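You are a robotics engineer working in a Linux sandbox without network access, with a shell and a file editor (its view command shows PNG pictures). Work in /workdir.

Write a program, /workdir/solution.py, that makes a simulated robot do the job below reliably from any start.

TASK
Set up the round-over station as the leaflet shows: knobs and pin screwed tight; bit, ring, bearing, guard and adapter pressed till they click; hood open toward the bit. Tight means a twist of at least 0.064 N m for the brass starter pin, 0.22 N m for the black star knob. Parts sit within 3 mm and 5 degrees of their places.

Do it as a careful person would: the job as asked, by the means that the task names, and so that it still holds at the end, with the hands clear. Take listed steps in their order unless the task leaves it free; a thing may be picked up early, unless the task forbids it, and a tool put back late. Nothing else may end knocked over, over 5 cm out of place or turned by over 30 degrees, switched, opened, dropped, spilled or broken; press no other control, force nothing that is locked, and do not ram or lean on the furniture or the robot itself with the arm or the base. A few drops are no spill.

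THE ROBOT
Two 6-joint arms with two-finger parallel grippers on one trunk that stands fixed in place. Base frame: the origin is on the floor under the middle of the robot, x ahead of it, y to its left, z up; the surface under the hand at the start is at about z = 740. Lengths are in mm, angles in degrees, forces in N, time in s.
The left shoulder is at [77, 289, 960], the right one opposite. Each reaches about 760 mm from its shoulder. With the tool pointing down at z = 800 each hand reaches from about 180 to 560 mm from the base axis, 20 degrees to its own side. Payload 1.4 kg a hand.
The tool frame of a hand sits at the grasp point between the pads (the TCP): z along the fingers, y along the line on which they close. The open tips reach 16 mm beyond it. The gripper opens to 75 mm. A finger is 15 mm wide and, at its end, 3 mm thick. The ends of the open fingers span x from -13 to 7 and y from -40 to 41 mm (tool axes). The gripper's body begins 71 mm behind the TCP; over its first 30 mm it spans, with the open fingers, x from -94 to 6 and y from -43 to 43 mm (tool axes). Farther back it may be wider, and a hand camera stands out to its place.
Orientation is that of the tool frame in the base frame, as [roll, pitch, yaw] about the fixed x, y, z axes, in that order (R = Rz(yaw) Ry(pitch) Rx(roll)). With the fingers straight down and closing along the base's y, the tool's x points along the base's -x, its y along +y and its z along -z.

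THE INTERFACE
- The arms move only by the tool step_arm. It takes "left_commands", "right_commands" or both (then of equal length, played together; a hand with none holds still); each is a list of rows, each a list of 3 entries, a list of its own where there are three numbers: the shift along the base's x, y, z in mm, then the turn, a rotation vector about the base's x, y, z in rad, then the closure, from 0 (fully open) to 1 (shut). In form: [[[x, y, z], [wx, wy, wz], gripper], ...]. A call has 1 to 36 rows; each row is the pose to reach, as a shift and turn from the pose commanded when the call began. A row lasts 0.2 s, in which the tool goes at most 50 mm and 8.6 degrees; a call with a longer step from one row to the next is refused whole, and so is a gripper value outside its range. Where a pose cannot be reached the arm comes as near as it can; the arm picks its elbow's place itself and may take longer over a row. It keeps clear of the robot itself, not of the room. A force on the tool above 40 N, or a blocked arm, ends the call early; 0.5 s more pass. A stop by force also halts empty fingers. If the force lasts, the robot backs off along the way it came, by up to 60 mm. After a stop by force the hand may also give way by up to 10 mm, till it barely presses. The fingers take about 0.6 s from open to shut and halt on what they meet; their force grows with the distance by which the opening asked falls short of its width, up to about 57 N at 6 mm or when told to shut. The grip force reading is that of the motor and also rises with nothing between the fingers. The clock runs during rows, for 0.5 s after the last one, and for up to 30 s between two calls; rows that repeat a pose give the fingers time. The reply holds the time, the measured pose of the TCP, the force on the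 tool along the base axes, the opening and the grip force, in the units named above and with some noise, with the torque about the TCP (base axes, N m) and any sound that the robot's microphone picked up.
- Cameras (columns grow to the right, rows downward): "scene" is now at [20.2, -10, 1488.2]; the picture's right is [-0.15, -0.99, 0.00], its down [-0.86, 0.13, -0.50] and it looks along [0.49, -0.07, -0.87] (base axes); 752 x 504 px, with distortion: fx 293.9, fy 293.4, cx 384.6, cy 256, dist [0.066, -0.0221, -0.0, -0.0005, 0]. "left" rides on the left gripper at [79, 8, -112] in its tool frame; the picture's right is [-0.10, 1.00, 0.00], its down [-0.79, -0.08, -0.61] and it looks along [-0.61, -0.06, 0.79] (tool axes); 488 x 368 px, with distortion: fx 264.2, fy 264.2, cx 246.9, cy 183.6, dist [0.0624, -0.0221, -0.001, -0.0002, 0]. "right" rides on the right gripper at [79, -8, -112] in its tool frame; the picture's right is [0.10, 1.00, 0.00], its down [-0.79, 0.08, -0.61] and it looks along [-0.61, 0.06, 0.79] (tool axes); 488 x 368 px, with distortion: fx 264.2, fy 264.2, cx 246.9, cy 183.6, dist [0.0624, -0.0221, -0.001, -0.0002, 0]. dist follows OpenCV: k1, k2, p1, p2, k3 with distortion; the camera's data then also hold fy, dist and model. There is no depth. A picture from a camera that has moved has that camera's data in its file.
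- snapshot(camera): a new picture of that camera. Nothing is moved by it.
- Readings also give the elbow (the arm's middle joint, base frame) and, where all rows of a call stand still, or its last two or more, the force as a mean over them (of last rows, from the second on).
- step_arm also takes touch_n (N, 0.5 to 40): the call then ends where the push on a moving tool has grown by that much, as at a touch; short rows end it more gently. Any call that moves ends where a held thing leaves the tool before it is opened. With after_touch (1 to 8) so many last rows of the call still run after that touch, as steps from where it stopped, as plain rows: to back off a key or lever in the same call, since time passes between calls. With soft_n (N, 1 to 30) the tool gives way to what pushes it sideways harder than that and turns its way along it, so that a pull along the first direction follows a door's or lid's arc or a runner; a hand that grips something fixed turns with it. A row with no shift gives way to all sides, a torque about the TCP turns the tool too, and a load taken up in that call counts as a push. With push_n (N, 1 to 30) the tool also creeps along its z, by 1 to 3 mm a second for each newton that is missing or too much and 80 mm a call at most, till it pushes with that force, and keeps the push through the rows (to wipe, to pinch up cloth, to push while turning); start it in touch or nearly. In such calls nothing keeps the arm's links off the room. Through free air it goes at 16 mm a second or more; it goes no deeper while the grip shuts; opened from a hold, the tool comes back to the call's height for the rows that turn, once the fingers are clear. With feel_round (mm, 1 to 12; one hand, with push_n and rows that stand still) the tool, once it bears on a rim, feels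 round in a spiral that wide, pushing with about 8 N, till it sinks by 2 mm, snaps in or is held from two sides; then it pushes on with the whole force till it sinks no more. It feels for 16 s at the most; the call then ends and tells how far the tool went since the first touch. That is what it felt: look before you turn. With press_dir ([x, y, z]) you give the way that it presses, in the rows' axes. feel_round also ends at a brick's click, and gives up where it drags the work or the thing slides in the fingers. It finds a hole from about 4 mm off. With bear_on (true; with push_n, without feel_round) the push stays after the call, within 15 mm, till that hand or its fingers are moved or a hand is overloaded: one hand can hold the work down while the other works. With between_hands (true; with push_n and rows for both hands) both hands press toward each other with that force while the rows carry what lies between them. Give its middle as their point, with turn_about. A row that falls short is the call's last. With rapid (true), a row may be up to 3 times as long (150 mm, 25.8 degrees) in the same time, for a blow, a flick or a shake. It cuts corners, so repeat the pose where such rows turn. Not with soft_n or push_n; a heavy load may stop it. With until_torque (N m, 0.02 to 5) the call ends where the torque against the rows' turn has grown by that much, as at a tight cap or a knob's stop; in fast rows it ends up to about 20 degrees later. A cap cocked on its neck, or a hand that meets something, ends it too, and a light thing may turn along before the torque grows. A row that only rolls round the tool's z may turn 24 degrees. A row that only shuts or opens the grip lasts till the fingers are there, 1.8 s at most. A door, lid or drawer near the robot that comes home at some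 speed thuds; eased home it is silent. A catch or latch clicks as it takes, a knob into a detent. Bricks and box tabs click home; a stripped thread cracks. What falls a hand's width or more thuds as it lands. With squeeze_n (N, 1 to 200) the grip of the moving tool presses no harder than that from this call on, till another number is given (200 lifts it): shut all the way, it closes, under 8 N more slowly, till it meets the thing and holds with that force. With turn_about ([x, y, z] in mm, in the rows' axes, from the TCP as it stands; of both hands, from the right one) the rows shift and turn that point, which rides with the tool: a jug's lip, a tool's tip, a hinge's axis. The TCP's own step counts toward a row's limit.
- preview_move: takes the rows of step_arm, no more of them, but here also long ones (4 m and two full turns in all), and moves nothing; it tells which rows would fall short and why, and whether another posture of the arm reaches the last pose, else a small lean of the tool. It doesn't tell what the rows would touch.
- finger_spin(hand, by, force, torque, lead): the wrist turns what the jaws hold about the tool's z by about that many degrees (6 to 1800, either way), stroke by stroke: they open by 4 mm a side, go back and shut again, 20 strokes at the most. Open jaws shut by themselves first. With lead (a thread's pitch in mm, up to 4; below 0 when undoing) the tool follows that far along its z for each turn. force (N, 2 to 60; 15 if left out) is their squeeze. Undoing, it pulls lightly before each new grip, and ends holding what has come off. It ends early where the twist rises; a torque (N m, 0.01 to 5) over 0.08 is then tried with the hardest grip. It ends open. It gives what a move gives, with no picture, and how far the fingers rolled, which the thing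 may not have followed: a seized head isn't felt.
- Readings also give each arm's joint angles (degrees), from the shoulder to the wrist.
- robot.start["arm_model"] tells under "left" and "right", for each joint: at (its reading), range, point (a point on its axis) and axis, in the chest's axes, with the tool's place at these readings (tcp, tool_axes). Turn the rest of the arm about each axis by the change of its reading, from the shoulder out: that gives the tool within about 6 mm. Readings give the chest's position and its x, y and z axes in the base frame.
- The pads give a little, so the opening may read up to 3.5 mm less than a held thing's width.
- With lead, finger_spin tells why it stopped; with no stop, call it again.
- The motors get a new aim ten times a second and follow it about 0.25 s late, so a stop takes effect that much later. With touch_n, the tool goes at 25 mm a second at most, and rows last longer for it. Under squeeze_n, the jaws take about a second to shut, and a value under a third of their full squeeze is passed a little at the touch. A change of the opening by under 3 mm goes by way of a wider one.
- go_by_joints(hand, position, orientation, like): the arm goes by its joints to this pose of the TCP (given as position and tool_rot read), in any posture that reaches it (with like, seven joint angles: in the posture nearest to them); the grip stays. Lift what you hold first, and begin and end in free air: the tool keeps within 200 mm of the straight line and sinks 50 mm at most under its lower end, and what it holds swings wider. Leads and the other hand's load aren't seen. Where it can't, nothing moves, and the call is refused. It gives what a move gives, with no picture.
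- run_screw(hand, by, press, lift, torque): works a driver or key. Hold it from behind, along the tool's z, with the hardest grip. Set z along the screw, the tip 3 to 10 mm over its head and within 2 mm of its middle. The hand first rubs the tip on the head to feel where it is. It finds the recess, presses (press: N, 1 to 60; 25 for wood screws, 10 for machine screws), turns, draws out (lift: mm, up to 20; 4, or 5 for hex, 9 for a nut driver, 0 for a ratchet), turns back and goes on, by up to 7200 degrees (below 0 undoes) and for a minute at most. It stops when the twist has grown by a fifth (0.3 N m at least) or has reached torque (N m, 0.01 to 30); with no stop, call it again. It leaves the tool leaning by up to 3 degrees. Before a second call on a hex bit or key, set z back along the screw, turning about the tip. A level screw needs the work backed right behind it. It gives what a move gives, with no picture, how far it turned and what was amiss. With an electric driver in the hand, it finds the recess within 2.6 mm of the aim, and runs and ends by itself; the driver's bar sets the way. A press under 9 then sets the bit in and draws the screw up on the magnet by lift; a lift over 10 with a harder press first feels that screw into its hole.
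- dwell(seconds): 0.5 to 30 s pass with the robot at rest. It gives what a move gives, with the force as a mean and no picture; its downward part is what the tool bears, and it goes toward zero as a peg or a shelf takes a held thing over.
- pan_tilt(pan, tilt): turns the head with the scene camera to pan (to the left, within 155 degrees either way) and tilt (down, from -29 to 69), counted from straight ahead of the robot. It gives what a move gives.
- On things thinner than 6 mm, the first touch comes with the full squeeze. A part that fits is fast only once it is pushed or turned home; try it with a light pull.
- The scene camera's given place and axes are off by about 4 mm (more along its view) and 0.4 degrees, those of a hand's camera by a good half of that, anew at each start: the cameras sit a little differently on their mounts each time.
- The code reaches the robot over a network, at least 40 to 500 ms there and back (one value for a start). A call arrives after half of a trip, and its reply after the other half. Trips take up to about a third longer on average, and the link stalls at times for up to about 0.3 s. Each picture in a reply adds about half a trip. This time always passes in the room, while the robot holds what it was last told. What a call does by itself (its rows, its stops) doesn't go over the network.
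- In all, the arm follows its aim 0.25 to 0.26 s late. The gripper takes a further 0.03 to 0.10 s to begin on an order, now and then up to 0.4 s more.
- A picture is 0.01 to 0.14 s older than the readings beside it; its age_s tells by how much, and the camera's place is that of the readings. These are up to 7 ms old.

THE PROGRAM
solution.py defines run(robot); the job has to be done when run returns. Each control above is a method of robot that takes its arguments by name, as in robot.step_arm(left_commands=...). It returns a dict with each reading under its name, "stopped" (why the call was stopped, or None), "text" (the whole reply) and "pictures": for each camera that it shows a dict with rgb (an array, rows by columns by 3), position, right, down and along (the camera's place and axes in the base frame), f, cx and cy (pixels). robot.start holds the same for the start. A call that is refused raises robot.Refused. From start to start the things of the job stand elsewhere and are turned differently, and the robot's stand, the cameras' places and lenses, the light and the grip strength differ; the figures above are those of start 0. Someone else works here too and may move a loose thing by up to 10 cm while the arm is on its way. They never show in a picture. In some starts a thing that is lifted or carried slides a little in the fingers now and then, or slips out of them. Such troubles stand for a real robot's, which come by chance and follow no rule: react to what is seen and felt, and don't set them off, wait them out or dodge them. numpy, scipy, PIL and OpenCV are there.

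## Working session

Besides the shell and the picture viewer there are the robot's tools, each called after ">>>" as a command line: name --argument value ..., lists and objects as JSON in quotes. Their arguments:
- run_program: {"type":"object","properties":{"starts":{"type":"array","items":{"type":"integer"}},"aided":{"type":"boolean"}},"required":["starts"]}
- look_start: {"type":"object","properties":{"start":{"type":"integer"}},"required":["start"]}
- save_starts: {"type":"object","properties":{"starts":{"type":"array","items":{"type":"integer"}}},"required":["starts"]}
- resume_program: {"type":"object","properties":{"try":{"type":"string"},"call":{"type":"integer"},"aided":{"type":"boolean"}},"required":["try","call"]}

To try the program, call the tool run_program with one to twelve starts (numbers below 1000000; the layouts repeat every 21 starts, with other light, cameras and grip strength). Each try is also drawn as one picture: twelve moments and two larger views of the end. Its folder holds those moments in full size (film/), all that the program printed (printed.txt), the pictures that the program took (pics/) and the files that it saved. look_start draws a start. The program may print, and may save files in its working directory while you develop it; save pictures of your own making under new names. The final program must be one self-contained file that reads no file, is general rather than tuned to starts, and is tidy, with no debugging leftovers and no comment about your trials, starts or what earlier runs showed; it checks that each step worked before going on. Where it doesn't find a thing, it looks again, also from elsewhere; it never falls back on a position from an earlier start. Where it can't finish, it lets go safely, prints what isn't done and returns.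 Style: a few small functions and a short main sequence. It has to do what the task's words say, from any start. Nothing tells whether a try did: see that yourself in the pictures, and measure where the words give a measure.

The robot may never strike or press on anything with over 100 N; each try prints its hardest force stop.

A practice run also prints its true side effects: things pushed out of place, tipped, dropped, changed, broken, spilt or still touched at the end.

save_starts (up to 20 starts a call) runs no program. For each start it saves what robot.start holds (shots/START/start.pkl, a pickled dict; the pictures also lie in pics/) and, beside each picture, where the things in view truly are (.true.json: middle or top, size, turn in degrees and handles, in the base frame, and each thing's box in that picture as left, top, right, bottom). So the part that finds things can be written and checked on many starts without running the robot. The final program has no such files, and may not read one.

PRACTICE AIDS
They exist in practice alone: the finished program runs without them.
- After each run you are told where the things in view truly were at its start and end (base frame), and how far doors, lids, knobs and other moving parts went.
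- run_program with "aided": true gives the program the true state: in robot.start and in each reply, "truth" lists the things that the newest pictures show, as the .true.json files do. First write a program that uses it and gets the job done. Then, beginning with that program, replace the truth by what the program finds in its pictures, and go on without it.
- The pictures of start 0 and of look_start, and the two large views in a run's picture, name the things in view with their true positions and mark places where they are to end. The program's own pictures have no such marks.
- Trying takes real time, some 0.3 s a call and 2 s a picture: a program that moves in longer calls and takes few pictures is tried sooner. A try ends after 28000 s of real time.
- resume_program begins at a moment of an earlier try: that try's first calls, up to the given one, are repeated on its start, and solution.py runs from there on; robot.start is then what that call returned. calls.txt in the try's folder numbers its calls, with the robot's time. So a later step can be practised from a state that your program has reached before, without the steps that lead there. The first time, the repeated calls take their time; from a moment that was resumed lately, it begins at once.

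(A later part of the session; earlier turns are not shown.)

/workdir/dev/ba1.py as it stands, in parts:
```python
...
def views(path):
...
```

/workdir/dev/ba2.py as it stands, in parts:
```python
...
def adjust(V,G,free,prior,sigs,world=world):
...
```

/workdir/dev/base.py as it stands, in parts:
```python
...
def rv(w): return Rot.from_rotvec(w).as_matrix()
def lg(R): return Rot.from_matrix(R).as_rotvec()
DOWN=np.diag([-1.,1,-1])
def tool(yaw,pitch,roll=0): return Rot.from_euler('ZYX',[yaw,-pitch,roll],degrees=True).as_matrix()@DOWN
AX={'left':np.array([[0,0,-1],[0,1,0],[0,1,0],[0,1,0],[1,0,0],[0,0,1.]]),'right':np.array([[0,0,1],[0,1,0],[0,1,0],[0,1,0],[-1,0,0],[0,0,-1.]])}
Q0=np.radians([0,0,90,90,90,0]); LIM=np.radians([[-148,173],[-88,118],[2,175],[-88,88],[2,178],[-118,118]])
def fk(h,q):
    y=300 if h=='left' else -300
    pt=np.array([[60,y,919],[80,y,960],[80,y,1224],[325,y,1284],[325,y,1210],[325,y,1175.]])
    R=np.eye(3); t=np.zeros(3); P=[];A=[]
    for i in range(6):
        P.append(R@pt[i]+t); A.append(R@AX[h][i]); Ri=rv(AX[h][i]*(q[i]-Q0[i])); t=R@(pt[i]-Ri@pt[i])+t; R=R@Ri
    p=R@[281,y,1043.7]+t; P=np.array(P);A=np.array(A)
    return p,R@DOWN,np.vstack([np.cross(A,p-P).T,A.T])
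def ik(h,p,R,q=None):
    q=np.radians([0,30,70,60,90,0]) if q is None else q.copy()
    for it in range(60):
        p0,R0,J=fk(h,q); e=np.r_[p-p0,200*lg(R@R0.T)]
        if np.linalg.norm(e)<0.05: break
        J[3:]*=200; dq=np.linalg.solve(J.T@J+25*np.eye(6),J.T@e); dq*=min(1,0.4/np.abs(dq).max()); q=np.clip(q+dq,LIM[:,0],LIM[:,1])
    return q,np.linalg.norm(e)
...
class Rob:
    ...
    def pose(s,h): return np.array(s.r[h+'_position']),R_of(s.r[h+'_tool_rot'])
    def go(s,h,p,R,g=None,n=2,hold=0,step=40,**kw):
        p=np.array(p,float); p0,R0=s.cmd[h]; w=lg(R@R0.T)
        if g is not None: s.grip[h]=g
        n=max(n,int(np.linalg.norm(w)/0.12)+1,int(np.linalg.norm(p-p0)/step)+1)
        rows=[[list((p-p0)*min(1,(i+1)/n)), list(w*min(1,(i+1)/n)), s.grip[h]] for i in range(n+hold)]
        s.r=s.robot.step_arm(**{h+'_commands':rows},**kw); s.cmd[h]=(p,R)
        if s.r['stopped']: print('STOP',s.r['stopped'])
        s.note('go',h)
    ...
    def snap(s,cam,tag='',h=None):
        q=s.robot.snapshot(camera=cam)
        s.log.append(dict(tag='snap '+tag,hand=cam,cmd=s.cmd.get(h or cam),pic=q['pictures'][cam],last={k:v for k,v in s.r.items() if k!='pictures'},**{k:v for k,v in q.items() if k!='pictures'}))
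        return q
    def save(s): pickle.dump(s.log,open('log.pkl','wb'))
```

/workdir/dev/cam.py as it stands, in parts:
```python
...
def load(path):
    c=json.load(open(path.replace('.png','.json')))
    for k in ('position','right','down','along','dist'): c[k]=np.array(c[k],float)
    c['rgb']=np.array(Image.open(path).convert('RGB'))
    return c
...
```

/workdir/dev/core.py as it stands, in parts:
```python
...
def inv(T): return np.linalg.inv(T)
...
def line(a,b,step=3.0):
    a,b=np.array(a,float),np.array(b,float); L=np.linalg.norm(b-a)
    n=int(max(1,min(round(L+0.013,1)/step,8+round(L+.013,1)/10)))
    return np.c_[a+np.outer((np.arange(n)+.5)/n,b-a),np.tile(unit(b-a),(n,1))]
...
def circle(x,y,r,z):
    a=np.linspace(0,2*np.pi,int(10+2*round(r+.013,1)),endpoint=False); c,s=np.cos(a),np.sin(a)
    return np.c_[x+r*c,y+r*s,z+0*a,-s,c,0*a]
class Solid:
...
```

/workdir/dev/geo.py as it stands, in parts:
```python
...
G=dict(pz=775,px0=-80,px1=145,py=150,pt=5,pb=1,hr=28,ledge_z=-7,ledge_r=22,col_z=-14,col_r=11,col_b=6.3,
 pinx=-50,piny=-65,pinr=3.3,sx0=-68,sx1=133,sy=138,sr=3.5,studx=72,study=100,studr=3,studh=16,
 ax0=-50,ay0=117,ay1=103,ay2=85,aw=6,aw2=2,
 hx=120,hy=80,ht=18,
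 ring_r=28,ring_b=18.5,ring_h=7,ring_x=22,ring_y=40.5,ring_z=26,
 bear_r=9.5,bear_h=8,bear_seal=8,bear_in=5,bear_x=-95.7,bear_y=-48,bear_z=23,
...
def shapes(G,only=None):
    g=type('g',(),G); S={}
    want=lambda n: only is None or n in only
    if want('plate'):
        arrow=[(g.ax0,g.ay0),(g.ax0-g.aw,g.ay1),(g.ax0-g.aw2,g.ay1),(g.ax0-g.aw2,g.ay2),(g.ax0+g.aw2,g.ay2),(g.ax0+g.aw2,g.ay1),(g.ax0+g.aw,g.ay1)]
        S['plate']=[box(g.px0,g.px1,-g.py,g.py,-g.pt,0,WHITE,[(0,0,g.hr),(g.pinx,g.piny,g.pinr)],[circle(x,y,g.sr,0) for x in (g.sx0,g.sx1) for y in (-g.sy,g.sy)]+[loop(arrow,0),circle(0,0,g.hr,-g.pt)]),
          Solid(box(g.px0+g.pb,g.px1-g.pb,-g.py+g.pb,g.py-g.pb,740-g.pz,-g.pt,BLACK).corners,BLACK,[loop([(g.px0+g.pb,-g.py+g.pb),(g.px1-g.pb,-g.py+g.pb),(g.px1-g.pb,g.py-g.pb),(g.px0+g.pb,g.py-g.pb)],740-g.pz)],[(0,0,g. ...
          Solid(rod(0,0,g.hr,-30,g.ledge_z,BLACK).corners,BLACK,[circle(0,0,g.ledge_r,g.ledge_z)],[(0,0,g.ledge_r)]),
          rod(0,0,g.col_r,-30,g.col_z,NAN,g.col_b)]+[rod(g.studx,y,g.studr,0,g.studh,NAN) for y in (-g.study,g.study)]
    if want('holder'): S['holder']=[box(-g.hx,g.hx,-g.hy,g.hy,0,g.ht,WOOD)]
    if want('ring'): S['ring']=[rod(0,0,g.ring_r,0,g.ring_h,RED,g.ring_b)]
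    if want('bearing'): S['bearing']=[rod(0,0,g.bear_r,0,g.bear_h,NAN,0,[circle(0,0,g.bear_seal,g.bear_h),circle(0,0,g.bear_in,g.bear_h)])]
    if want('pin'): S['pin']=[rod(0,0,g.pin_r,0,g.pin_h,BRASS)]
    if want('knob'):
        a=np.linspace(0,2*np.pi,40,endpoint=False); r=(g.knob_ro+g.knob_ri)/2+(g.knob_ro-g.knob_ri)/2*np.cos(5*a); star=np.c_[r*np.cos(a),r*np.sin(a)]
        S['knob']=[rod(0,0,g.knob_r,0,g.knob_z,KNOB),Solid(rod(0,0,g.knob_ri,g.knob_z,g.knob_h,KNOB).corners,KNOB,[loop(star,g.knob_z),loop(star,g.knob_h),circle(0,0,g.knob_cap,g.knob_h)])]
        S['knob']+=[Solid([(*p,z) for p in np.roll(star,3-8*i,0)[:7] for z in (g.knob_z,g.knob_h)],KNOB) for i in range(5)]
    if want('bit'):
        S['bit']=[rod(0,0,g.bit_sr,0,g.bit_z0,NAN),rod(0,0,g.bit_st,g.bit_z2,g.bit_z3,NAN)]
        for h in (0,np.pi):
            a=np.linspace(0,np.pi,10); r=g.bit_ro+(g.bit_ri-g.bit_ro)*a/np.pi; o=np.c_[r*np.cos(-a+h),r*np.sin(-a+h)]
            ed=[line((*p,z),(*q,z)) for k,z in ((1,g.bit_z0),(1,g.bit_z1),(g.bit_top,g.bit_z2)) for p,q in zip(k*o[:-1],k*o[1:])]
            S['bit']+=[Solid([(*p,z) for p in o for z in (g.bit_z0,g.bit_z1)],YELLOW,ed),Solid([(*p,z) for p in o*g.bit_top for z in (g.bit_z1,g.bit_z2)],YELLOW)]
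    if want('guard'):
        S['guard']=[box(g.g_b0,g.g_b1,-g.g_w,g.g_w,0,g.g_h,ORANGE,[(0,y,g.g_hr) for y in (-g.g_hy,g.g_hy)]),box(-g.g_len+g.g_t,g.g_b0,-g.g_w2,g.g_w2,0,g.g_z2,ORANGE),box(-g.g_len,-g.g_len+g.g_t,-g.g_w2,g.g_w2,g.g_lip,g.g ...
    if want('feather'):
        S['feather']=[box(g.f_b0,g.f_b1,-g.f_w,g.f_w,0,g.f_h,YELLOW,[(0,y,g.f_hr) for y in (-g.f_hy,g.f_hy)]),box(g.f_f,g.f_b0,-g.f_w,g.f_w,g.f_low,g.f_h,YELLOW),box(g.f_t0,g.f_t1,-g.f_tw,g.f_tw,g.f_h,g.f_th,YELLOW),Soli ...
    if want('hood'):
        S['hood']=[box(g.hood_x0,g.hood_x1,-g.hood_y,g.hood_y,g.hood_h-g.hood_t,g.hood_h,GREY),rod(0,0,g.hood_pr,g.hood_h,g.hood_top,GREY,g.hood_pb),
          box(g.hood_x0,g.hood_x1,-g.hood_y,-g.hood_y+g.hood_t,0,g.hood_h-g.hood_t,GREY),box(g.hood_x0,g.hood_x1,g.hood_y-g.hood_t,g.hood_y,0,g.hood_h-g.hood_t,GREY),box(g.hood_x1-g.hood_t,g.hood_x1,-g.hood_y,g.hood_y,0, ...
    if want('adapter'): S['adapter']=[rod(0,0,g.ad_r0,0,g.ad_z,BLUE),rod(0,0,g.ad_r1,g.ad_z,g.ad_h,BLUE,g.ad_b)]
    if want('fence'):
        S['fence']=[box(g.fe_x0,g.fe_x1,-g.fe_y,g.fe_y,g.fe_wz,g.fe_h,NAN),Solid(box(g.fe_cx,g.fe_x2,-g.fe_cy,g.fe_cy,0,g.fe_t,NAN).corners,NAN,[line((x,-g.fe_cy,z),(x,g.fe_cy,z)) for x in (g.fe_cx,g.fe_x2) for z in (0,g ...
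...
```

View /tmp/m.png

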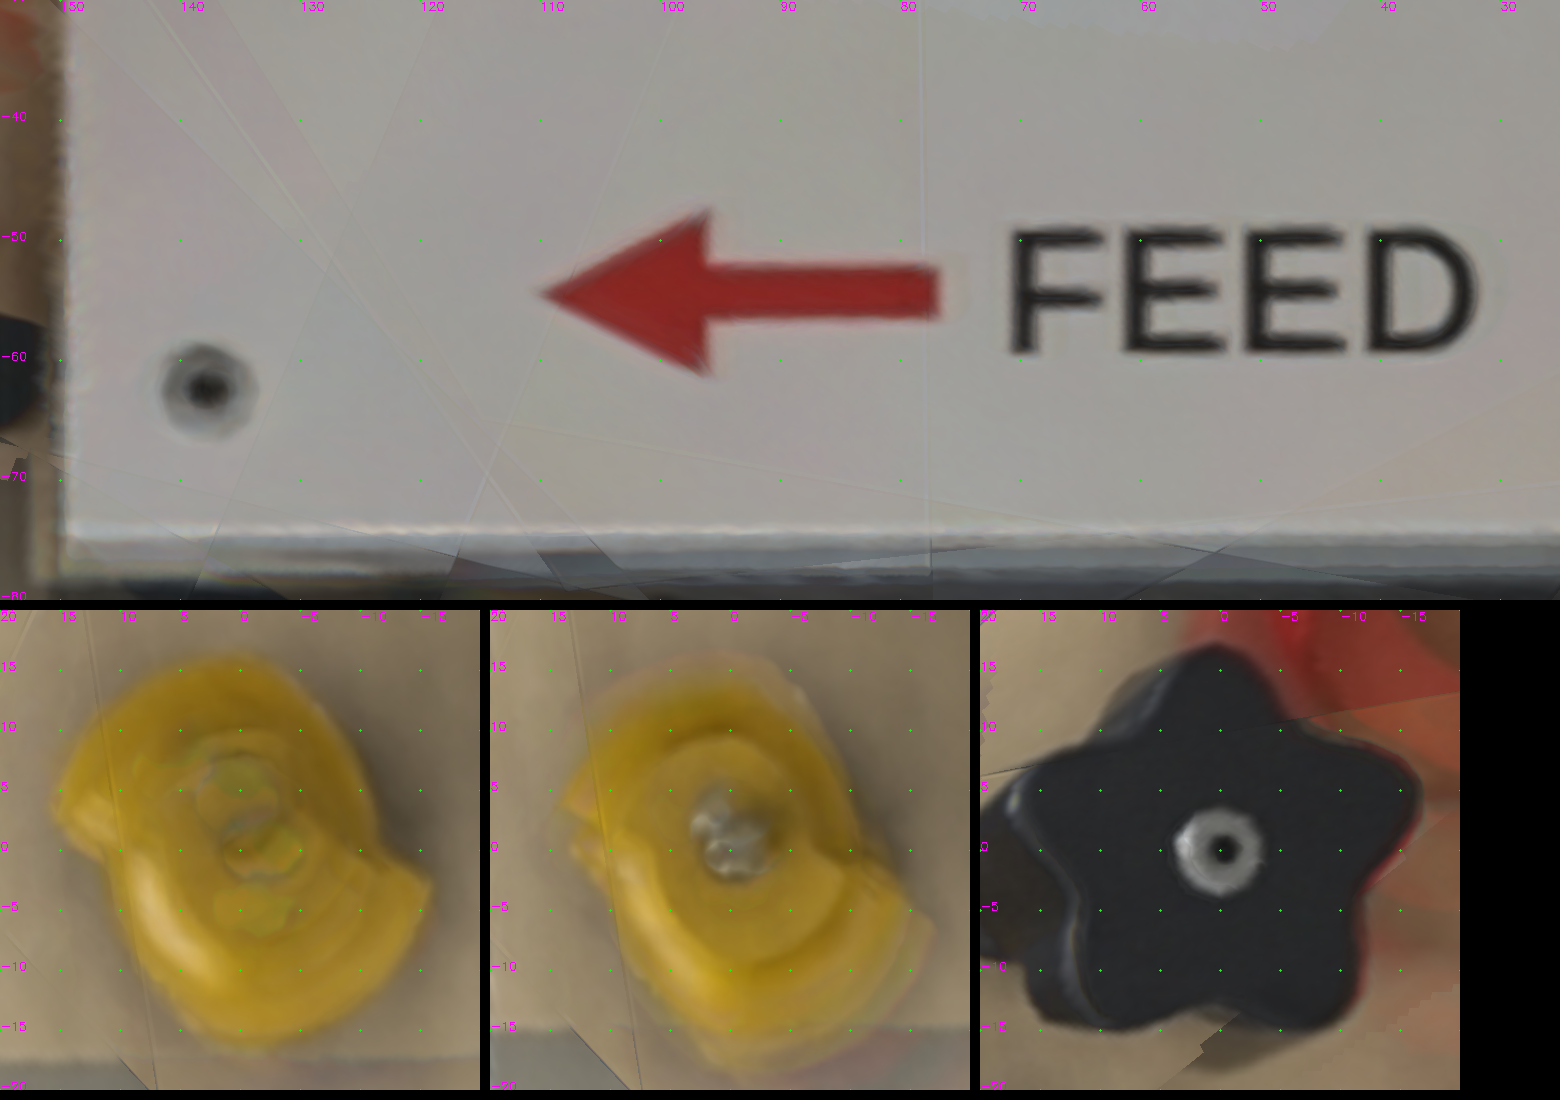

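```bash
cd /workdir; python3 - <<'E'
import re
s=open('dev/geo.py').read()
a=s.index("        for h in (0,np.pi):"); b=s.index("    if want('guard')")
s=s[:a]+"""        for h in (0,np.pi):
            a=np.radians([-85,-65,-45,-25,-5,15,35,55,78]); r=np.array([g.bit_r0,g.bit_r1,g.bit_r2,g.bit_r3,g.bit_r4]+[g.bit_ro]*4); o=np.c_[r*np.cos(a+h),r*np.sin(a+h)]
            ed=[line((*p,z),(*q,z)) for k,z in ((1,g.bit_z0),(1,g.bit_z1),(g.bit_top,g.bit_z2)) for p,q in zip(k*o[:-1],k*o[1:])]
            o=np.vstack([o,-o[:1]])
            S['bit']+=[Solid([(*p,z) for p in o for z in (g.bit_z0,g.bit_z1)],YELLOW,ed),Solid([(*p,z) for p in o*g.bit_top for z in (g.bit_z1,g.bit_z2)],YELLOW)]
"""+s[b:]
s=s.replace("[circle(x,y,g.sr,0) for x in","[circle(x,y,4,0) for x in")
open('dev/geo.py','w').write(s)
E
cat > /tmp/a.py <<'E'
import sys; sys.path.insert(0,'/workdir/dev')
from ba2 import *
V=views('/workdir/runs/004_start19/log.pkl'); est,G=pickle.load(open('/tmp/ba1.pkl','rb'))
for c in V: c.est=est[c.id]
G.update(pt=6,hood_t=3,sr=4,studr=3,studx=68,aw2=2.3,fe_hr=3.3,f_z=46,f_h=10,f_low=-8,f_th=28,ax0=-54.5,ay0=110,ay1=96,ay2=76.7,aw=7,sx0=-62.5,sx1=132.5,sy=137.5,knob_a=0,knob_a2=0,bit_a=0,bit_ro=16,bit_r0=11.3,bit_r1=11.8,bit_r2=13,bit_r3=14.5,bit_r4=15.8,bit_z0=24,bit_z1=32,bear_r=9.5,pz=780,col_z=-12,col_b=6.5,fe_hy=100,bit_sr=6)
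G.pop('bit_ri')
prior=dict(Hx=(428.5,.02),Hy=(210.3,.02),Ha=(-2.3,.01),hx=(120,.1),hy=(80,.1),ht=(18,.02),Dx=(314,.3),Dy=(-195,.3),Ax=(473,.2),Ay=(-251,.2),hood_top=(54,.1),ad_h=(45,.1),fe_ph=(59,.1),fe_y=(140,.05),bit_top=(.6,.02))
fixed={'hood_x0','g_b1','f_b1','fe_x2','sr','hood_t','studr','fe_hr','bear_r','f_z','g_z','bit_a'}
G['g_z']=38;G['g_h']+=.35;G['g_z2']+=.35;G['g_lip']+=.35
adjust(V,G,[p for p in G if p not in fixed],prior,[1.5,1.2,1,1,1])
pickle.dump(({c.id:c.est for c in V},G),open('/tmp/ba2.pkl','wb'))
E
python3 /tmp/a.py
cat > /tmp/b.py <<'E'
import sys; sys.path.insert(0,'/workdir/dev')
from ba1 import *
V=views('/workdir/runs/004_start19/log.pkl'); est,G=pickle.load(open('/tmp/ba2.pkl','rb'))
rows=[]
for c in V:
    q=np.radians(np.array(c.read[c.hand+'_joint angles'])[[0,1,3,4,5,6]]); p,R,J=base.fk(c.hand,q)
    Tt=est[c.id]@inv(c.T)@c.tool; e=np.r_[Tt[:3,3]-c.tool[:3,3],base.lg(Tt[:3,:3]@c.tool[:3,:3].T)]
    rows.append(dict(id=c.id,hand=c.hand,q=q,J=J,e=e,tool=c.tool,cam=c.T,cmd=c.cmd))
    qc,_=base.ik(c.hand,*c.cmd,q)
    if c.id<158: print(c.id,c.hand[0],'q',np.degrees(q).round(),'dq',np.degrees(np.linalg.solve(J,e)),'lag',np.degrees(q-qc))
pickle.dump(rows,open('/tmp/rows.pkl','wb'))
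E
python3 /tmp/b.py
```

```text
1.5 median 0.28298761633260294 maxstep knob_a2 1.9514898176318467 20.184449195861816
1.2 median 0.27315706372754384 maxstep knob_a 2.563047501139098 21.35898208618164
1 median 0.26932040135153223 maxstep knob_ri 0.8525224376840453 25.8994402885437
1 median 0.2678483256675759 maxstep knob_ri 0.28588132322790577 25.35836362838745
1 median 0.2674730994568514 maxstep bit_x 0.1691043669624626 24.72479796409607
pz=779.63, px0=-74.59, px1=145.09, py=149.78, pt=6.36, pb=0.34, hr=27.94, ledge_z=-6.37, ledge_r=21.68, col_z=-11.38, col_r=12.24, col_b=5.55, pinx=-50.00, piny=-64.77, pinr=3.13, sx0=-62.52, sx1=133.53, sy=137.80, studx=67.97, study=99.96, studh=15.44, ax0=-54.52, ay0=110.35?, ay1=96.10?, ay2=76.83?, aw=6.92?, aw2=2.21, hx=119.91, hy=79.91, ht=17.99, ring_r=27.66, ring_b=17.90, ring_h=6.25, ring_x=23.11, ring_y=39.93, ring_z=25.93, bear_h=7.07, bear_seal=8.11, bear_in=4.97, bear_x=-94.97, bear_y=-48.16, bear_z=23.34, pin_r=6.83, pin_h=28.82, pin_x=-94.90, pin_y=-0.01, knob_r=8.72, knob_z=41.97, knob_h=55.47, knob_x=-40.88, knob_y=39.99, knob_ro=17.30, knob_ri=12.19, knob_a=-4.68, knob_a2=-4.70, knob_cap=3.46, bit_x=-94.84, bit_y=48.00, bit_z0=25.42?, bit_z1=33.78, bit_z2=40.28, bit_z3=49.17, bit_sr=5.73?, bit_st=2.88, bit_ro=16.18, bit_top=0.60, g_x=47.17, g_y=-40.25, g_w=25.02, g_b0=-9.06, g_h=17.66, g_len=53.81, g_t=2.60, g_lip=-19.45, g_w2=25.38, g_hy=14.02, g_hr=3.07, g_z2=3.73, f_x=99.27, f_y=40.95, f_w=33.67, f_b0=-9.19, f_f=-18.37, f_h=9.71, f_low=-7.19, f_tw=11.09, f_t1=7.66, f_t0=-8.48, f_th=27.16, f_hy=19.99, f_hr=3.09, hood_x1=28.33, hood_y=29.21, hood_h=35.07, hood_pr=15.78, hood_pb=12.82, hood_top=53.96, ad_r0=19.63, ad_z=20.28, ad_r1=17.19, ad_h=44.93, ad_b=13.25, fe_y=140.00, fe_x0=-59.77, fe_x1=-41.90, fe_t=5.66, fe_wz=28.39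, fe_h=49.89, fe_gap=22.17, fe_cy=29.70, fe_cx=14.81, fe_px=-50.78, fe_p1=14.05, fe_p2=72.00, fe_p3=112.07, fe_pr=2.95, fe_ph=58.91, fe_hy=99.81, plx=439.17, ply=-30.04, Hx=428.50, Hy=210.30, Ha=-2.30, Dx=314.11, Dy=-195.07, Da=35.98, Ax=472.45, Ay=-251.27, Fx=499.06, Fy=-343.25, Fa=82.92, bit_r0=10.87?, bit_r1=11.95?, bit_r2=12.12?, bit_r3=13.81?, bit_r4=15.95?
4 l q [37. 67. 33. 79. 90. 76.] dq [ 1.34 -3.38  7.22 -5.01  1.99 -1.5 ] lag [ 0.17 -0.42  0.67 -1.14 -0.3  -0.63]
6 l q [ 37.  56.  55.  70.  90. 111.] dq [ 1.23 -1.3   3.18 -2.94  2.09 -1.21] lag [-0.15  0.27  0.24  0.2  -0.39 -0.85]
8 l q [ 47.  60.  47.  73. 111.  88.] dq [ 1.4  -0.79  2.69 -2.28  2.06 -1.16] lag [ 0.09 -0.19  0.79  0.06 -0.68  1.01]
10 l q [ 46.  45.  74.  46. 106.  44.] dq [ 1.49 -0.47  1.88 -1.96  2.49 -1.45] lag [ 0.13  0.48 -0.36  0.9   0.61  0.99]
12 l q [42. 40. 83. 35. 91.  2.] dq [ 1.32 -0.5   1.69 -1.99  2.6  -1.69] lag [ 0.05  0.4  -0.08  0.28  0.21  0.66]
14 l q [ 38.  43.  78.  41.  77. -34.] dq [ 1.35 -0.92  2.11 -2.53  2.64 -1.58] lag [-0.05 -0.59  0.79 -1.12  0.45  0.68]
16 l q [ 36.  53.  58.  62.  69. -72.] dq [ 1.37 -1.16  2.65 -3.1   2.44 -1.27] lag [ 0.1  -0.57  0.62 -0.92  0.52  0.92]
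18 l q [ 31.  50.  67.  53.  47. -74.] dq [ 1.31 -1.2   2.99 -3.81  2.43 -0.98] lag [ 0.05  0.55 -0.69  1.18  1.03  0.22]
20 l q [ 35.  34.  98.  11.  62. -32.] dq [ 1.08 -0.5   1.54 -2.18  2.7  -2.  ] lag [-0.06  0.51 -0.49  1.09 -0.56 -0.81]
22 l q [ 42.  30. 107.  -1.  91.   0.] dq [ 1.18 -0.29  1.2  -1.6   2.61 -2.29] lag [-0.01  0.08  0.1   0.81 -0.61 -0.81]
24 l q [ 49.  36.  94.  16. 122.  38.] dq [ 1.12 -0.17  1.16 -1.48  2.49 -2.  ] lag [-0.   -0.34  0.39 -0.94 -0.72 -0.92]
26 l q [ 52.  61.  46.  74. 134.  92.] dq [ 1.1  -0.25  1.63 -1.32  2.02 -0.86] lag [ 0.16 -0.23  0.2  -0.8  -0.47 -0.59]
29 l q [ 26.  15. 120.  46.  90. -83.] dq [ 1.45 -0.72  0.88 -1.36  1.54 -1.21] lag [-0.13  0.22  0.18  0.01 -0.2   0.57]
31 l q [ 25.  18. 114.  47.  90. -51.] dq [ 1.38 -1.19  1.62 -1.99  1.61 -1.38] lag [-0.01 -0.32  0.37 -0.45 -0.2  -0.71]
33 l q [ 22.  21. 111.  49.  90. -19.] dq [ 1.36 -1.49  2.09 -2.28  1.61 -1.37] lag [ 0.12 -0.18  0.11 -0.03 -0.1  -0.58]
35 l q [ 17.  21. 110.  49.  90.  16.] dq [ 1.35 -1.64  2.24 -2.1   1.58 -1.36] lag [-0.03  0.06  0.08 -0.05 -0.1  -0.73]
37 l q [ 14.  18. 114.  48.  90.  53.] dq [ 1.63 -1.68  2.26 -2.01  1.6  -1.09] lag [ 0.11  0.15 -0.03  0.28  0.   -0.69]
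39 l q [ 12.  14. 120.  46.  90.  86.] dq [ 1.72 -1.6   1.97 -1.77  1.49 -1.  ] lag [-0.01  0.28 -0.03  0.24  0.   -0.8 ]
41 l q [ 32.  17. 114.  55. 110. 107.] dq [ 1.95 -0.8   1.26 -1.35  1.44 -0.41] lag [ 0.16 -0.27 -0.08  0.03 -0.76 -0.35]
43 l q [ 31.   6. 128.  39. 111.  71.] dq [ 2.21 -0.97  1.33 -0.94  2.1  -0.31] lag [ 0.11  0.27 -0.25  0.67  0.41  0.77]
45 l q [ 25.  -4. 140.  24. 100.  24.] dq [ 2.14 -1.72  1.62 -1.05  2.44 -0.72] lag [0.15 0.13 0.04 0.21 0.54 0.85]
47 l q [ 14.  -4. 140.  24.  81. -24.] dq [ 1.48 -1.89  1.85 -1.7   2.03 -1.23] lag [-0.09  0.03  0.15 -0.55  0.22  0.53]
49 l q [  8.   5. 130.  36.  70. -65.] dq [ 1.27 -1.78  1.99 -2.21  1.67 -1.29] lag [-0.1   0.05  0.07 -0.35  0.32  0.52]
51 l q [   7.   16.  116.   53.   68. -103.] dq [ 1.18 -1.57  1.94 -2.53  1.39 -1.39] lag [-0.03 -0.12  0.31 -0.67 -0.09  0.65]
53 l q [ -2.   3. 136.  30.  47. -73.] dq [ 1.13 -1.83  2.1  -2.65  1.52 -1.17] lag [ 0.11  0.13  0.03  0.49  0.88 -0.62]
55 l q [  7. -15. 156.   0.  67. -25.] dq [ 1.2  -2.09  1.84 -1.61  2.2  -1.38] lag [-0.41  0.26 -0.03  0.71 -0.77 -0.8 ]
57 l q [ 30. -16. 156.  -2. 110.  21.] dq [ 2.41 -1.57  1.32 -0.59  3.15 -1.03] lag [-0.01 -0.09  0.34 -1.02 -0.74 -1.08]
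59 l q [ 41.   5. 133.  32. 134.  77.] dq [ 2.15 -0.21  0.65  0.06  2.22  0.16] lag [ 0.22 -0.11  0.31 -0.98 -0.42 -0.88]
62 l q [ 18.  43.  73.  63.  90. -91.] dq [ 1.02 -1.34  2.22 -2.27  1.42 -1.57] lag [-0.12 -0.15 -0.14 -0.11 -0.5   0.88]
64 l q [ 18.  50.  61.  68.  90. -58.] dq [ 0.97 -2.04  3.61 -3.11  1.46 -1.77] lag [-0.04 -0.28  0.1  -0.21 -0.5  -0.84]
66 l q [ 15.  55.  51.  73.  90. -25.] dq [ 0.96 -2.78  5.11 -3.8   1.4  -1.8 ] lag [ 0.14 -0.64  0.81 -0.87 -0.3  -0.56]
68 l q [12. 57. 48. 75. 90. 11.] dq [ 1.04 -3.02  5.88 -4.08  1.49 -1.66] lag [ 0.23  0.06  0.26 -0.01 -0.1  -0.57]
70 l q [ 9. 52. 58. 70. 90. 48.] dq [ 1.11 -2.74  5.2  -3.72  1.49 -1.59] lag [ 0.11  0.17  0.19  0.15 -0.1  -0.69]
72 l q [ 7. 46. 70. 65. 90. 82.] dq [ 1.21 -2.22  3.98 -3.08  1.4  -1.57] lag [ 0.07  0.14  0.33 -0.06 -0.1  -0.63]
74 l q [ 19.  45.  70.  67. 111.  94.] dq [ 1.33 -1.82  3.24 -2.5   1.38 -1.31] lag [-0.01 -0.24  0.1  -0.25 -0.74 -0.74]
76 l q [ 18.  34.  88.  46. 109.  57.] dq [ 1.38 -1.52  2.66 -2.02  1.76 -1.3 ] lag [ 0.03  0.26 -0.02  0.56  0.62  0.71]
78 l q [15. 28. 99. 33. 96. 14.] dq [ 1.3  -1.65  2.7  -2.25  2.08 -1.44] lag [ 0.1   0.3  -0.15  0.93  0.75  0.81]
80 l q [ 10.  29.  97.  34.  80. -28.] dq [ 1.01 -1.81  2.78 -2.53  1.78 -1.65] lag [ 0.05 -0.32  0.27 -0.54  0.65  0.69]
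82 l q [  7.  36.  84.  51.  70. -66.] dq [ 0.86 -1.84  2.95 -2.82  1.56 -1.71] lag [ 0.06 -0.13 -0.05 -0.26  0.45  0.82]
84 l q [   7.   48.   64.   73.   68. -104.] dq [ 0.85 -1.97  3.44 -3.35  1.35 -1.66] lag [ 0.05 -0.63  0.6  -0.64 -0.13  0.76]
86 l q [  2.  33.  93.  39.  48. -68.] dq [ 0.83 -1.65  2.96 -3.19  1.58 -1.67] lag [ 0.05  0.45 -0.3   0.85  0.67 -0.6 ]
88 l q [  6.  21. 116.   4.  66. -26.] dq [ 0.69 -1.4   2.29 -2.31  1.83 -1.82] lag [-0.22  0.38 -0.24  0.73 -0.91 -0.67]
90 l q [ 16.  18. 120.  -3. 101.  11.] dq [ 1.06 -1.36  2.06 -1.82  2.1  -1.88] lag [ 0.07 -0.22  0.41 -0.72 -0.56 -0.78]
92 l q [ 23.  28. 102.  25. 129.  54.] dq [ 1.13 -1.15  1.89 -1.28  1.98 -1.29] lag [ 0.02 -0.19  0.21 -1.   -0.48 -1.05]
94 l q [ 24.  49.  65.  74. 134. 102.] dq [ 1.28 -1.29  2.6  -1.88  1.3  -0.82] lag [ 0.01 -0.58  0.59 -0.78  0.26 -0.87]
99 r q [ 29.  45.  74.  61.  90. 104.] dq [-0.14  0.49 -0.17 -0.03 -0.03 -2.44] lag [-0.29 -0.33  0.14 -0.11  0.3  -1.09]
101 r q [30. 52. 62. 66. 90. 70.] dq [-0.21  0.85 -0.73  0.43 -0.26 -2.29] lag [-0.15 -0.2   0.09 -0.2   0.2   0.54]
103 r q [32. 60. 46. 73. 90. 33.] dq [-0.22  1.49 -1.96  1.23 -0.4  -2.22] lag [-0.09 -0.03 -0.35 -0.02  0.2   0.81]
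105 r q [35. 63. 41. 76. 90. -4.] dq [-0.11  1.86 -2.52  1.65 -0.22 -2.18] lag [-0.13 -0.02 -0.01 -0.17  0.2   0.66]
107 r q [ 38.  60.  48.  73.  90. -36.] dq [-0.1   1.94 -2.39  1.85  0.03 -1.88] lag [-0.17  0.56 -0.33  0.47  0.1   0.63]
109 r q [ 40.  52.  61.  67.  90. -69.] dq [-0.04  1.71 -1.85  1.57  0.07 -2.01] lag [-0.13  0.45 -0.18  0.53  0.1   0.57]
111 r q [ 29.  44.  74.  58.  69. -80.] dq [ 0.3   1.38 -1.37  1.33  0.34 -1.99] lag [-0.01  0.17  0.11  0.33  0.63  0.62]
113 r q [ 30.  36.  90.  39.  74. -43.] dq [ 0.13  1.54 -1.65  1.67  0.01 -2.35] lag [-0.11  0.58 -0.42  0.82 -0.47 -0.77]
115 r q [34. 32. 98. 30. 88. -6.] dq [-0.03  1.53 -1.52  1.4  -0.46 -2.42] lag [-0.06  0.31 -0.04  0.53 -0.35 -0.78]
117 r q [ 39.  34.  93.  35. 103.  36.] dq [-0.34  1.09 -1.08  0.89 -0.73 -2.61] lag [-0.11 -0.38  0.4  -0.74 -0.58 -0.91]
119 r q [ 41.  44.  75.  57. 112.  80.] dq [-0.39  0.69 -0.44  0.14 -0.57 -2.76] lag [ 0.03 -0.26  0.38 -0.82 -0.22 -0.78]
121 r q [ 46.  44.  78.  55. 134.  84.] dq [-0.51  0.71 -0.29 -0.28 -0.53 -3.23] lag [-0.    0.02  0.36  0.11 -0.78 -0.28]
123 r q [ 43.  27. 111.   7. 119.  34.] dq [-0.22  1.32 -1.2   0.93 -1.   -2.75] lag [-0.01  0.35 -0.11  0.61  0.4   0.57]
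125 r q [ 34.  22. 119.  -6.  86.  -4.] dq [ 0.11  1.55 -1.58  1.57 -0.53 -2.54] lag [0.07 0.18 0.02 0.53 0.69 0.72]
127 r q [ 26.  27. 109.  10.  58. -38.] dq [ 0.46  1.32 -1.73  1.95  0.09 -2.49] lag [-0.03 -0.36  0.57 -1.17  0.48  0.8 ]
129 r q [ 24.  44.  78.  54.  46. -84.] dq [ 0.6   1.14 -1.55  1.5   0.44 -2.03] lag [ 0.02 -0.53  0.82 -1.42  0.49  0.89]
132 r q [ 13.  10. 129.  42.  90.  88.] dq [ 0.16  0.59 -0.13 -0.28 -0.35 -2.29] lag [ 0.09 -0.14  0.19  0.35  0.4  -0.41]
134 r q [ 15.  15. 123.  42.  90.  56.] dq [-0.13  0.72 -0.48  0.05 -0.5  -2.23] lag [ 0.   -0.21  0.09 -0.18  0.3   0.8 ]
136 r q [ 19.  18. 118.  44.  90.  20.] dq [-0.17  1.03 -0.79  0.32 -0.48 -2.25] lag [ 0.    0.03 -0.01 -0.31  0.3   0.9 ]
138 r q [ 25.  19. 117.  44.  90. -14.] dq [-0.06  1.2  -0.98  0.61 -0.32 -2.11] lag [-0.07  0.31 -0.31  0.    0.3   0.83]
140 r q [ 29.  16. 121.  43.  90. -45.] dq [-0.07  1.36 -1.05  0.91 -0.18 -2.15] lag [-0.19  0.17  0.08  0.25  0.2   0.61]
142 r q [ 31.  12. 127.  42.  90. -78.] dq [ 0.02  1.35 -1.02  0.91  0.2  -2.21] lag [-0.33  0.38 -0.28  0.4   0.1   0.57]
144 r q [ 12.  11. 126.  45.  69. -98.] dq [ 0.48  1.05 -0.88  0.49  0.3  -1.99] lag [-0.08 -0.59  0.38 -0.61  0.68  0.84]
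146 r q [ 13.   2. 137.  31.  70. -61.] dq [ 0.23  1.38 -1.04  0.84  0.   -2.18] lag [-0.13  0.17 -0.26  0.78 -0.6  -0.78]
148 r q [ 18.  -5. 145.  20.  82. -21.] dq [ 0.02  1.52 -0.83  0.42 -0.39 -2.25] lag [-0.22  0.22 -0.11  0.62 -0.44 -0.65]
150 r q [ 27.  -5. 144.  20.  99.  25.] dq [-0.37  1.37 -0.55 -0.12 -0.8  -2.59] lag [-0.5  -0.57  0.32 -0.38 -0.8  -0.96]
152 r q [ 32.   4. 135.  34. 110.  70.] dq [-0.44  0.81 -0.29 -0.3  -0.65 -2.83] lag [-0.26 -0.44  0.53 -0.87 -0.65 -0.97]
154 r q [ 32.  14. 123.  50. 111. 108.] dq [-0.09  0.5  -0.09 -0.69 -0.17 -2.73] lag [-0.05  0.07 -0.18 -0.23  0.37 -0.63]
156 r q [ 42.   4. 138.  31. 134.  79.] dq [-0.58  0.75 -0.15 -0.86 -0.64 -3.41] lag [ 0.02  0.02 -0.01  0.83 -0.71  0.85]
```

```bash
cd /workdir; cat > /tmp/b.py <<'E'
import sys; sys.path.insert(0,'/workdir/dev')
from ba1 import *
from base import *
np.set_printoptions(precision=2,suppress=True,linewidth=200)
rows=pickle.load(open('/tmp/rows.pkl','rb'))
def frames(h,q):
    y=300 if h=='left' else -300
    pt=np.array([[60,y,919],[80,y,960],[80,y,1224],[325,y,1284],[325,y,1210],[325,y,1175.]])
    R=np.eye(3); t=np.zeros(3); F=[(np.eye(3),pt[0])]
    for i in range(6):
        Ri=rv(AX[h][i]*(q[i]-Q0[i])); t=R@(pt[i]-Ri@pt[i])+t; R=R@Ri; F.append((R,R@pt[i]+t))
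    return F
def skew(v): return np.cross(np.eye(3),v)
def feats(r,kind):
    p=r['tool'][:3,3]; Rt=r['tool'][:3,:3]; F=frames(r['hand'],r['q']); J=r['J']; o=[];sd=[]
    def fr(R,c,st,sr):
        o.append(np.vstack([R,0*R])); o.append(np.vstack([np.cross(R.T,p-c).T,R])); sd.extend([st]*3+[np.radians(sr)]*3)
    if 'o' in kind: o.append(J); sd+=[.03]*6
    if 'b' in kind: fr(*F[0],3,1)
    if 'm' in kind: fr(Rt,r['cam'][:3,3],3,2)
    if 'l' in kind:
        for R,c in F[1:]: fr(R,c,1,1)
    if 'g' in kind:
        com=[(F[2][1]+F[3][1])/2,(F[3][1]+F[4][1])/2,F[5][1],(F[6][1]*2+p)/3]; mass=[1.3,1,.8,.8]; A=J[3:].T
        tq=np.array([sum(m*np.cross(c-F[j+1][1],[0,0,-9.8e-3])@A[j] for k,(c,m) in enumerate(zip(com,mass)) if [1,2,4,5][k]>=j) for j in range(6)])
        o.append(J*tq); sd+=[.01]*6
    if 'h' in kind:
        qc,_=ik(r['hand'],*r['cmd'],r['q']); lag=np.degrees(r['q']-qc)
        o.append(J*np.tanh(lag/.3)); sd+=[.005]*6
    if 's' in kind: o.append(J*(r['q']-np.radians([20,30,90,40,90,0]))); sd+=[.02]*6
    if 'w' in kind: o.append(J*np.sin(r['q'])); o.append(J*np.cos(r['q'])); sd+=[.02]*12
    return np.hstack(o),np.array(sd)
for h in ('left','right'):
    Rw=[r for r in rows if r['hand']==h and r['id']<157]
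    for kind in ('o','om','omb','omg','ombg','ombl','omblg','omblgh','ombs','ombw','omblgws','omblgwsh'):
        A=[feats(r,kind)[0] for r in Rw]; sd=feats(Rw[0],kind)[1]; W=np.r_[1,1,1,200,200,200]/.3
        A=np.array(A); e=np.array([r['e'] for r in Rw]); M=(A*W[:,None]).reshape(-1,len(sd))
        x=np.linalg.solve(M.T@M+np.diag(1/sd**2),M.T@(e*W).ravel()); res=e-A@x
        print(h,kind,res[:,:3].std(0),np.degrees(res[:,3:].std(0)))
        if kind in('om','ombg'): print('     ',np.where(sd<.2,np.degrees(x),x))
E
python3 /tmp/b.py
```

```text
left o [1.92 1.87 2.31] [0.39 0.27 0.13]
left om [1.56 1.7  2.04] [0.4  0.24 0.09]
      [ 1.13 -0.64  1.5  -1.87  1.52 -0.69  1.27  2.4  -1.18 -0.46 -0.16  1.  ]
left omb [0.69 0.9  0.55] [0.18 0.15 0.13]
left omg [1.37 1.55 1.17] [0.38 0.34 0.08]
left ombg [0.57 0.81 0.48] [0.09 0.12 0.11]
      [ 0.2   0.88 -0.18 -1.43  1.23 -2.35 -6.1  -4.67 -0.11 -0.18 -1.67 -0.07  1.38  0.97  1.37 -0.09  0.02 -0.    0.    0.04  0.1   0.3   0.94 -0.01]
left ombl [0.5  0.61 0.47] [0.15 0.15 0.11]
left omblg [0.48 0.62 0.45] [0.09 0.1  0.1 ]
left omblgh [0.43 0.53 0.26] [0.07 0.08 0.1 ]
left ombs [0.58 0.79 0.52] [0.09 0.11 0.11]
left ombw [0.48 0.73 0.5 ] [0.09 0.11 0.11]
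left omblgws [0.4  0.55 0.43] [0.08 0.1  0.09]
left omblgwsh [0.34 0.43 0.25] [0.07 0.08 0.09]
right o [1.01 1.07 0.92] [0.41 0.35 0.25]
right om [0.88 0.78 0.84] [0.15 0.2  0.18]
      [-0.01  0.77 -0.84  0.83 -0.06 -2.48 -0.66  0.21  1.62 -0.45  0.36  0.24]
right omb [0.69 0.78 0.58] [0.12 0.17 0.14]
right omg [0.73 0.72 0.71] [0.12 0.13 0.18]
right ombg [0.58 0.76 0.51] [0.08 0.1  0.14]
      [-0.21  0.2  -0.78  0.89 -0.58 -2.55  2.45  0.63 -0.25 -0.44 -0.45  0.21 -0.37  0.45  2.85 -0.46  0.29  0.41  0.    0.02  0.1   0.37  0.62 -0.06]
right ombl [0.44 0.58 0.48] [0.13 0.13 0.11]
right omblg [0.44 0.55 0.47] [0.08 0.1  0.11]
right omblgh [0.3  0.4  0.29] [0.07 0.08 0.1 ]
right ombs [0.58 0.78 0.52] [0.09 0.11 0.12]
right ombw [0.53 0.69 0.52] [0.08 0.11 0.09]
right omblgws [0.39 0.45 0.42] [0.08 0.09 0.07]
right omblgwsh [0.26 0.36 0.25] [0.06 0.08 0.07]
```

```bash
cd /workdir; cp /tmp/ba2.pkl dev/ba2.pkl; cat > dev/exp2.py <<'E'
def run(robot):
    b=Rob(robot)
    b.go('right',[330,-330,950],DOWN); b.go('left',[330,330,950],DOWN)
    for h in ('left','right'):
        s=1 if h=='left' else -1
        b.go(h,[470,-30,900],tool(-s*40,10)); b.go(h,[480,-30,830],tool(-s*40,12))
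        for g in (0,.25,.5,.75,1):
            b.go(h,*b.cmd[h],g=g,hold=4); b.snap(h,'fingers'); print(g,b.r[h+'_opening'],b.r[h+'_finger_force'])
        b.go(h,[470,-30,900],tool(-s*40,10),g=0); b.go(h,[330,s*330,950],DOWN)
    # side views of the left gripper
    b.go('left',[430,60,900],tool(0,0),g=.6)
    for p,R in (([430,-60,900],tool(90,45)),([450,-90,950],tool(90,55)),([380,-80,900],tool(70,45))):
        b.go('right',p,R,hold=1); b.snap('right','side')
    b.go('left',[430,110,900],tool(-90,0),g=.6)
    b.go('right',[430,-60,900],tool(90,45),hold=1); b.snap('right','side')
    b.go('left',[430,110,900],tool(-90,0),g=1,hold=3); b.snap('right','side')
    b.go('right',[330,-330,950],DOWN)
    # friction staircases
    b.go('left',[440,20,850],tool(-35,22),g=1,hold=3)
    def qr(): return np.radians(np.array(b.r['left_joint angles'])[[0,1,3,4,5,6]])
    q0,_=ik('left',*b.cmd['left'],qr())
    for j in range(6):
        out=[]
        for d in (.25,.5,.75,1,1.5,2,2.5,2.25,2,1.75,1.5,1,.5,0,-.5,-1,-1,0):
            q=q0.copy(); q[j]+=np.radians(d); p,R,_=fk('left',q); b.go('left',p,R,n=1)
            qm,_=ik('left',*b.pose('left'),q0); out.append('%.2f>%.2f'%(d,np.degrees(qm-q0)[j]))
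        print(j,' '.join(out),np.round(np.degrees(qm-q0),2))
    # press on the plate
    for z in (820,810,805,800,797,794,791,788,785,782,779,776,773,770,773,776,782,788,794,800,810):
        b.go('left',[440,20,z],tool(-35,22),n=2,hold=2)
        qc,_=ik('left',*b.cmd['left'],q0)
        print(z,b.pose('left')[0],b.r['left_wrist_force'],b.r['left_wrist_torque'],np.round(np.degrees(qc-qr()),1))
        if z in (810,800,788,770): b.snap('left','press')
    b.go('left',[440,20,785],tool(-35,22),n=10,touch_n=3); print(b.r['text'])
    b.r=robot.step_arm(left_commands=[[[0,0,0],[0,0,0],1]]*8,push_n=10,press_dir=[0,0,-1]); print(b.r['text'])
    b.r=robot.step_arm(left_commands=[[[0,0,0],[0,0,0],1]]*3); print(b.r['text'])
    b.r=robot.step_arm(left_commands=[[[0,0,20],[0,0,0],1]]*3); print(b.r['text'])
    b.save()
E
cat dev/base.py dev/exp2.py > solution.py
```

```text
(no output)
```

>>> run_program --starts '[19]'

```text
start 19: the program ran to its end; ended at 256 s after 184 calls; force stops 0; side effects: none; picture: runs/005_start19/film.png
truly, at the start (base frame, mm): aluminium fence middle [497.0, -361.0, 769.0], turned -7.0 degrees; grey dust hood middle [314.0, -195.0, 767.0], turned -54.0 degrees; yellow featherboard middle [526.0, 247.0, 786.0], turned -92.0 degrees; yellow featherboard middle [522.0, 166.0, 786.0], turned -92.0 degrees; yellow round-over bit middle [336.0, 262.0, 769.0], turned -92.0 degrees; red insert ring middle [454.0, 249.0, 769.0], turned -92.0 degrees; guide bearing middle [332.0, 166.0, 767.0], turned -92.0 degrees; brass starter pin middle [334.0, 214.0, 769.0], turned -92.0 degrees; orange bit guard middle [452.0, 169.0, 777.0], turned -92.0 degrees; blue hose adapter middle [473.0, -251.0, 762.0], turned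 -107.0 degrees; black star knob middle [390.0, 252.0, 786.0], turned -92.0 degrees; black star knob middle [387.0, 172.0, 786.0], turned -92.0 degrees; red slat middle [513.0, 440.0, 760.0], turned 0.0 degrees; brown slat middle [513.0, 407.0, 760.0], turned 0.0 degrees; cream slat middle [513.0, 473.0, 760.0], turned 0.0 degrees; brown slat middle [513.0, 506.0, 760.0], turned 0.0 degrees
truly, at the end (base frame, mm): aluminium fence middle [497.0, -361.0, 769.0], turned -7.0 degrees; grey dust hood middle [314.0, -195.0, 767.0], turned -54.0 degrees; yellow featherboard middle [526.0, 247.0, 786.0], turned -92.0 degrees; yellow featherboard middle [522.0, 166.0, 786.0], turned -92.0 degrees; yellow round-over bit middle [336.0, 262.0, 769.0], turned -92.0 degrees; red insert ring middle [454.0, 249.0, 769.0], turned -92.0 degrees; guide bearing middle [332.0, 166.0, 767.0], turned -92.0 degrees; brass starter pin middle [334.0, 214.0, 769.0], turned -92.0 degrees; orange bit guard middle [452.0, 169.0, 777.0], turned -92.0 degrees; blue hose adapter middle [473.0, -251.0, 762.0], turned -107.0 degrees; black star knob middle [390.0, 252.0, 786.0], turned -92.0 degrees; black star knob middle [387.0, 172.0, 786.0], turned -92.0 degrees; drilled bit holder middle [430.0, 210.0, 763.0], turned -92.0 degrees; leaflet middle [706.0, -65.0, 873.0], turned -90.0 degrees
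_force: [-3.3, 2.4, 8.5]
left_mean force: [-3.04, 1.68, 11.13]
left_wrist_torque: [0.05, 0.0, -0.04]
left_opening: 0.0
left_finger_force: 42.5
left_joint angles: [33.6, 37.4, 0.0, 98.6, 22.8, 89.6, 2.1]
left_elbow: [213.7, 199.3, 1169.7]
right_position: [331.7, -330.4, 950.4]
right_tool_rot: [179.8, 0.3, -179.7]
right_wrist_force: [-0.5, 0.4, -0.6]
right_mean force: [0.21, -0.01, 0.06]
right_wrist_torque: [0.01, -0.03, 0.01]
right_opening: 74.8
right_finger_force: 0.0
right_joint angles: [-5.5, 9.9, 0.0, 100.5, 69.3, 89.8, -5.8]
right_elbow: [126.8, -307.7, 1220.7]
left joints allow a turn about the tool's z of: [120.0, -120.0]
chest position: [-0.3, -0.2, 960.2]
chest axes: [[1.0, 0.0, 0.0002], [0.0, 1.0, 0.0], [-0.0002, 0.0, 1.0]]
head pan, tilt: [-13.9, 52.9]
time: 254.7
left_position: [424.7, 54.5, 795.4]
left_tool_rot: [-178.8, 21.2, 148.6]
left_wrist_force: [-2.2, 2.7, 8.4]
left_mean force: [-3.16, 1.69, 8.89]
left_wrist_torque: [0.01, 0.05, -0.02]
left_opening: 0.0
left_finger_force: 42.5
left_joint angles: [33.6, 37.4, 0.0, 98.6, 22.8, 89.6, 2.1]
left_elbow: [213.7, 199.3, 1169.7]
right_position: [331.7, -330.4, 950.4]
right_tool_rot: [179.8, 0.3, -179.7]
right_wrist_force: [-1.1, -0.1, -0.9]
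right_mean force: [0.23, -0.18, 0.04]
right_wrist_torque: [0.01, 0.02, 0.0]
right_opening: 74.8
right_finger_force: 0.1
right_joint angles: [-5.5, 9.9, 0.0, 100.5, 69.3, 89.8, -5.8]
right_elbow: [126.8, -307.7, 1220.7]
left joints allow a turn about the tool's z of: [120.0, -120.0]
chest position: [-0.3, -0.2, 960.2]
chest axes: [[1.0, 0.0, 0.0002], [0.0, 1.0, 0.0], [-0.0002, 0.0, 1.0]]
head pan, tilt: [-13.9, 52.9]
time: 256.2
left_position: [425.4, 53.5, 809.5]
left_tool_rot: [-178.8, 21.4, 148.6]
left_wrist_force: [-1.0, 0.8, -0.8]
left_mean force: [0.13, -0.23, -0.89]
left_wrist_torque: [-0.01, -0.01, 0.01]
left_opening: 0.0
left_finger_force: 42.7
left_joint angles: [33.6, 35.9, 0.0, 97.5, 25.2, 89.6, 2.0]
left_elbow: [206.6, 203.8, 1174.7]
right_position: [331.7, -330.4, 950.4]
right_tool_rot: [179.8, 0.3, -179.7]
right_wrist_force: [0.0, -0.6, -0.5]
right_mean force: [0.02, 0.15, 0.11]
right_wrist_torque: [0.0, 0.02, 0.0]
right_opening: 74.8
right_finger_force: 0.1
right_joint angles: [-5.5, 9.9, 0.0, 100.5, 69.3, 89.8, -5.8]
right_elbow: [126.8, -307.7, 1220.7]
left joints allow a turn about the tool's z of: [120.0, -120.0]
chest position: [-0.1, -0.2, 960.2]
chest axes: [[1.0, 0.0, 0.0], [0.0, 1.0, 0.0], [0.0, 0.0, 1.0]]
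head pan, tilt: [-13.9, 52.9]
```

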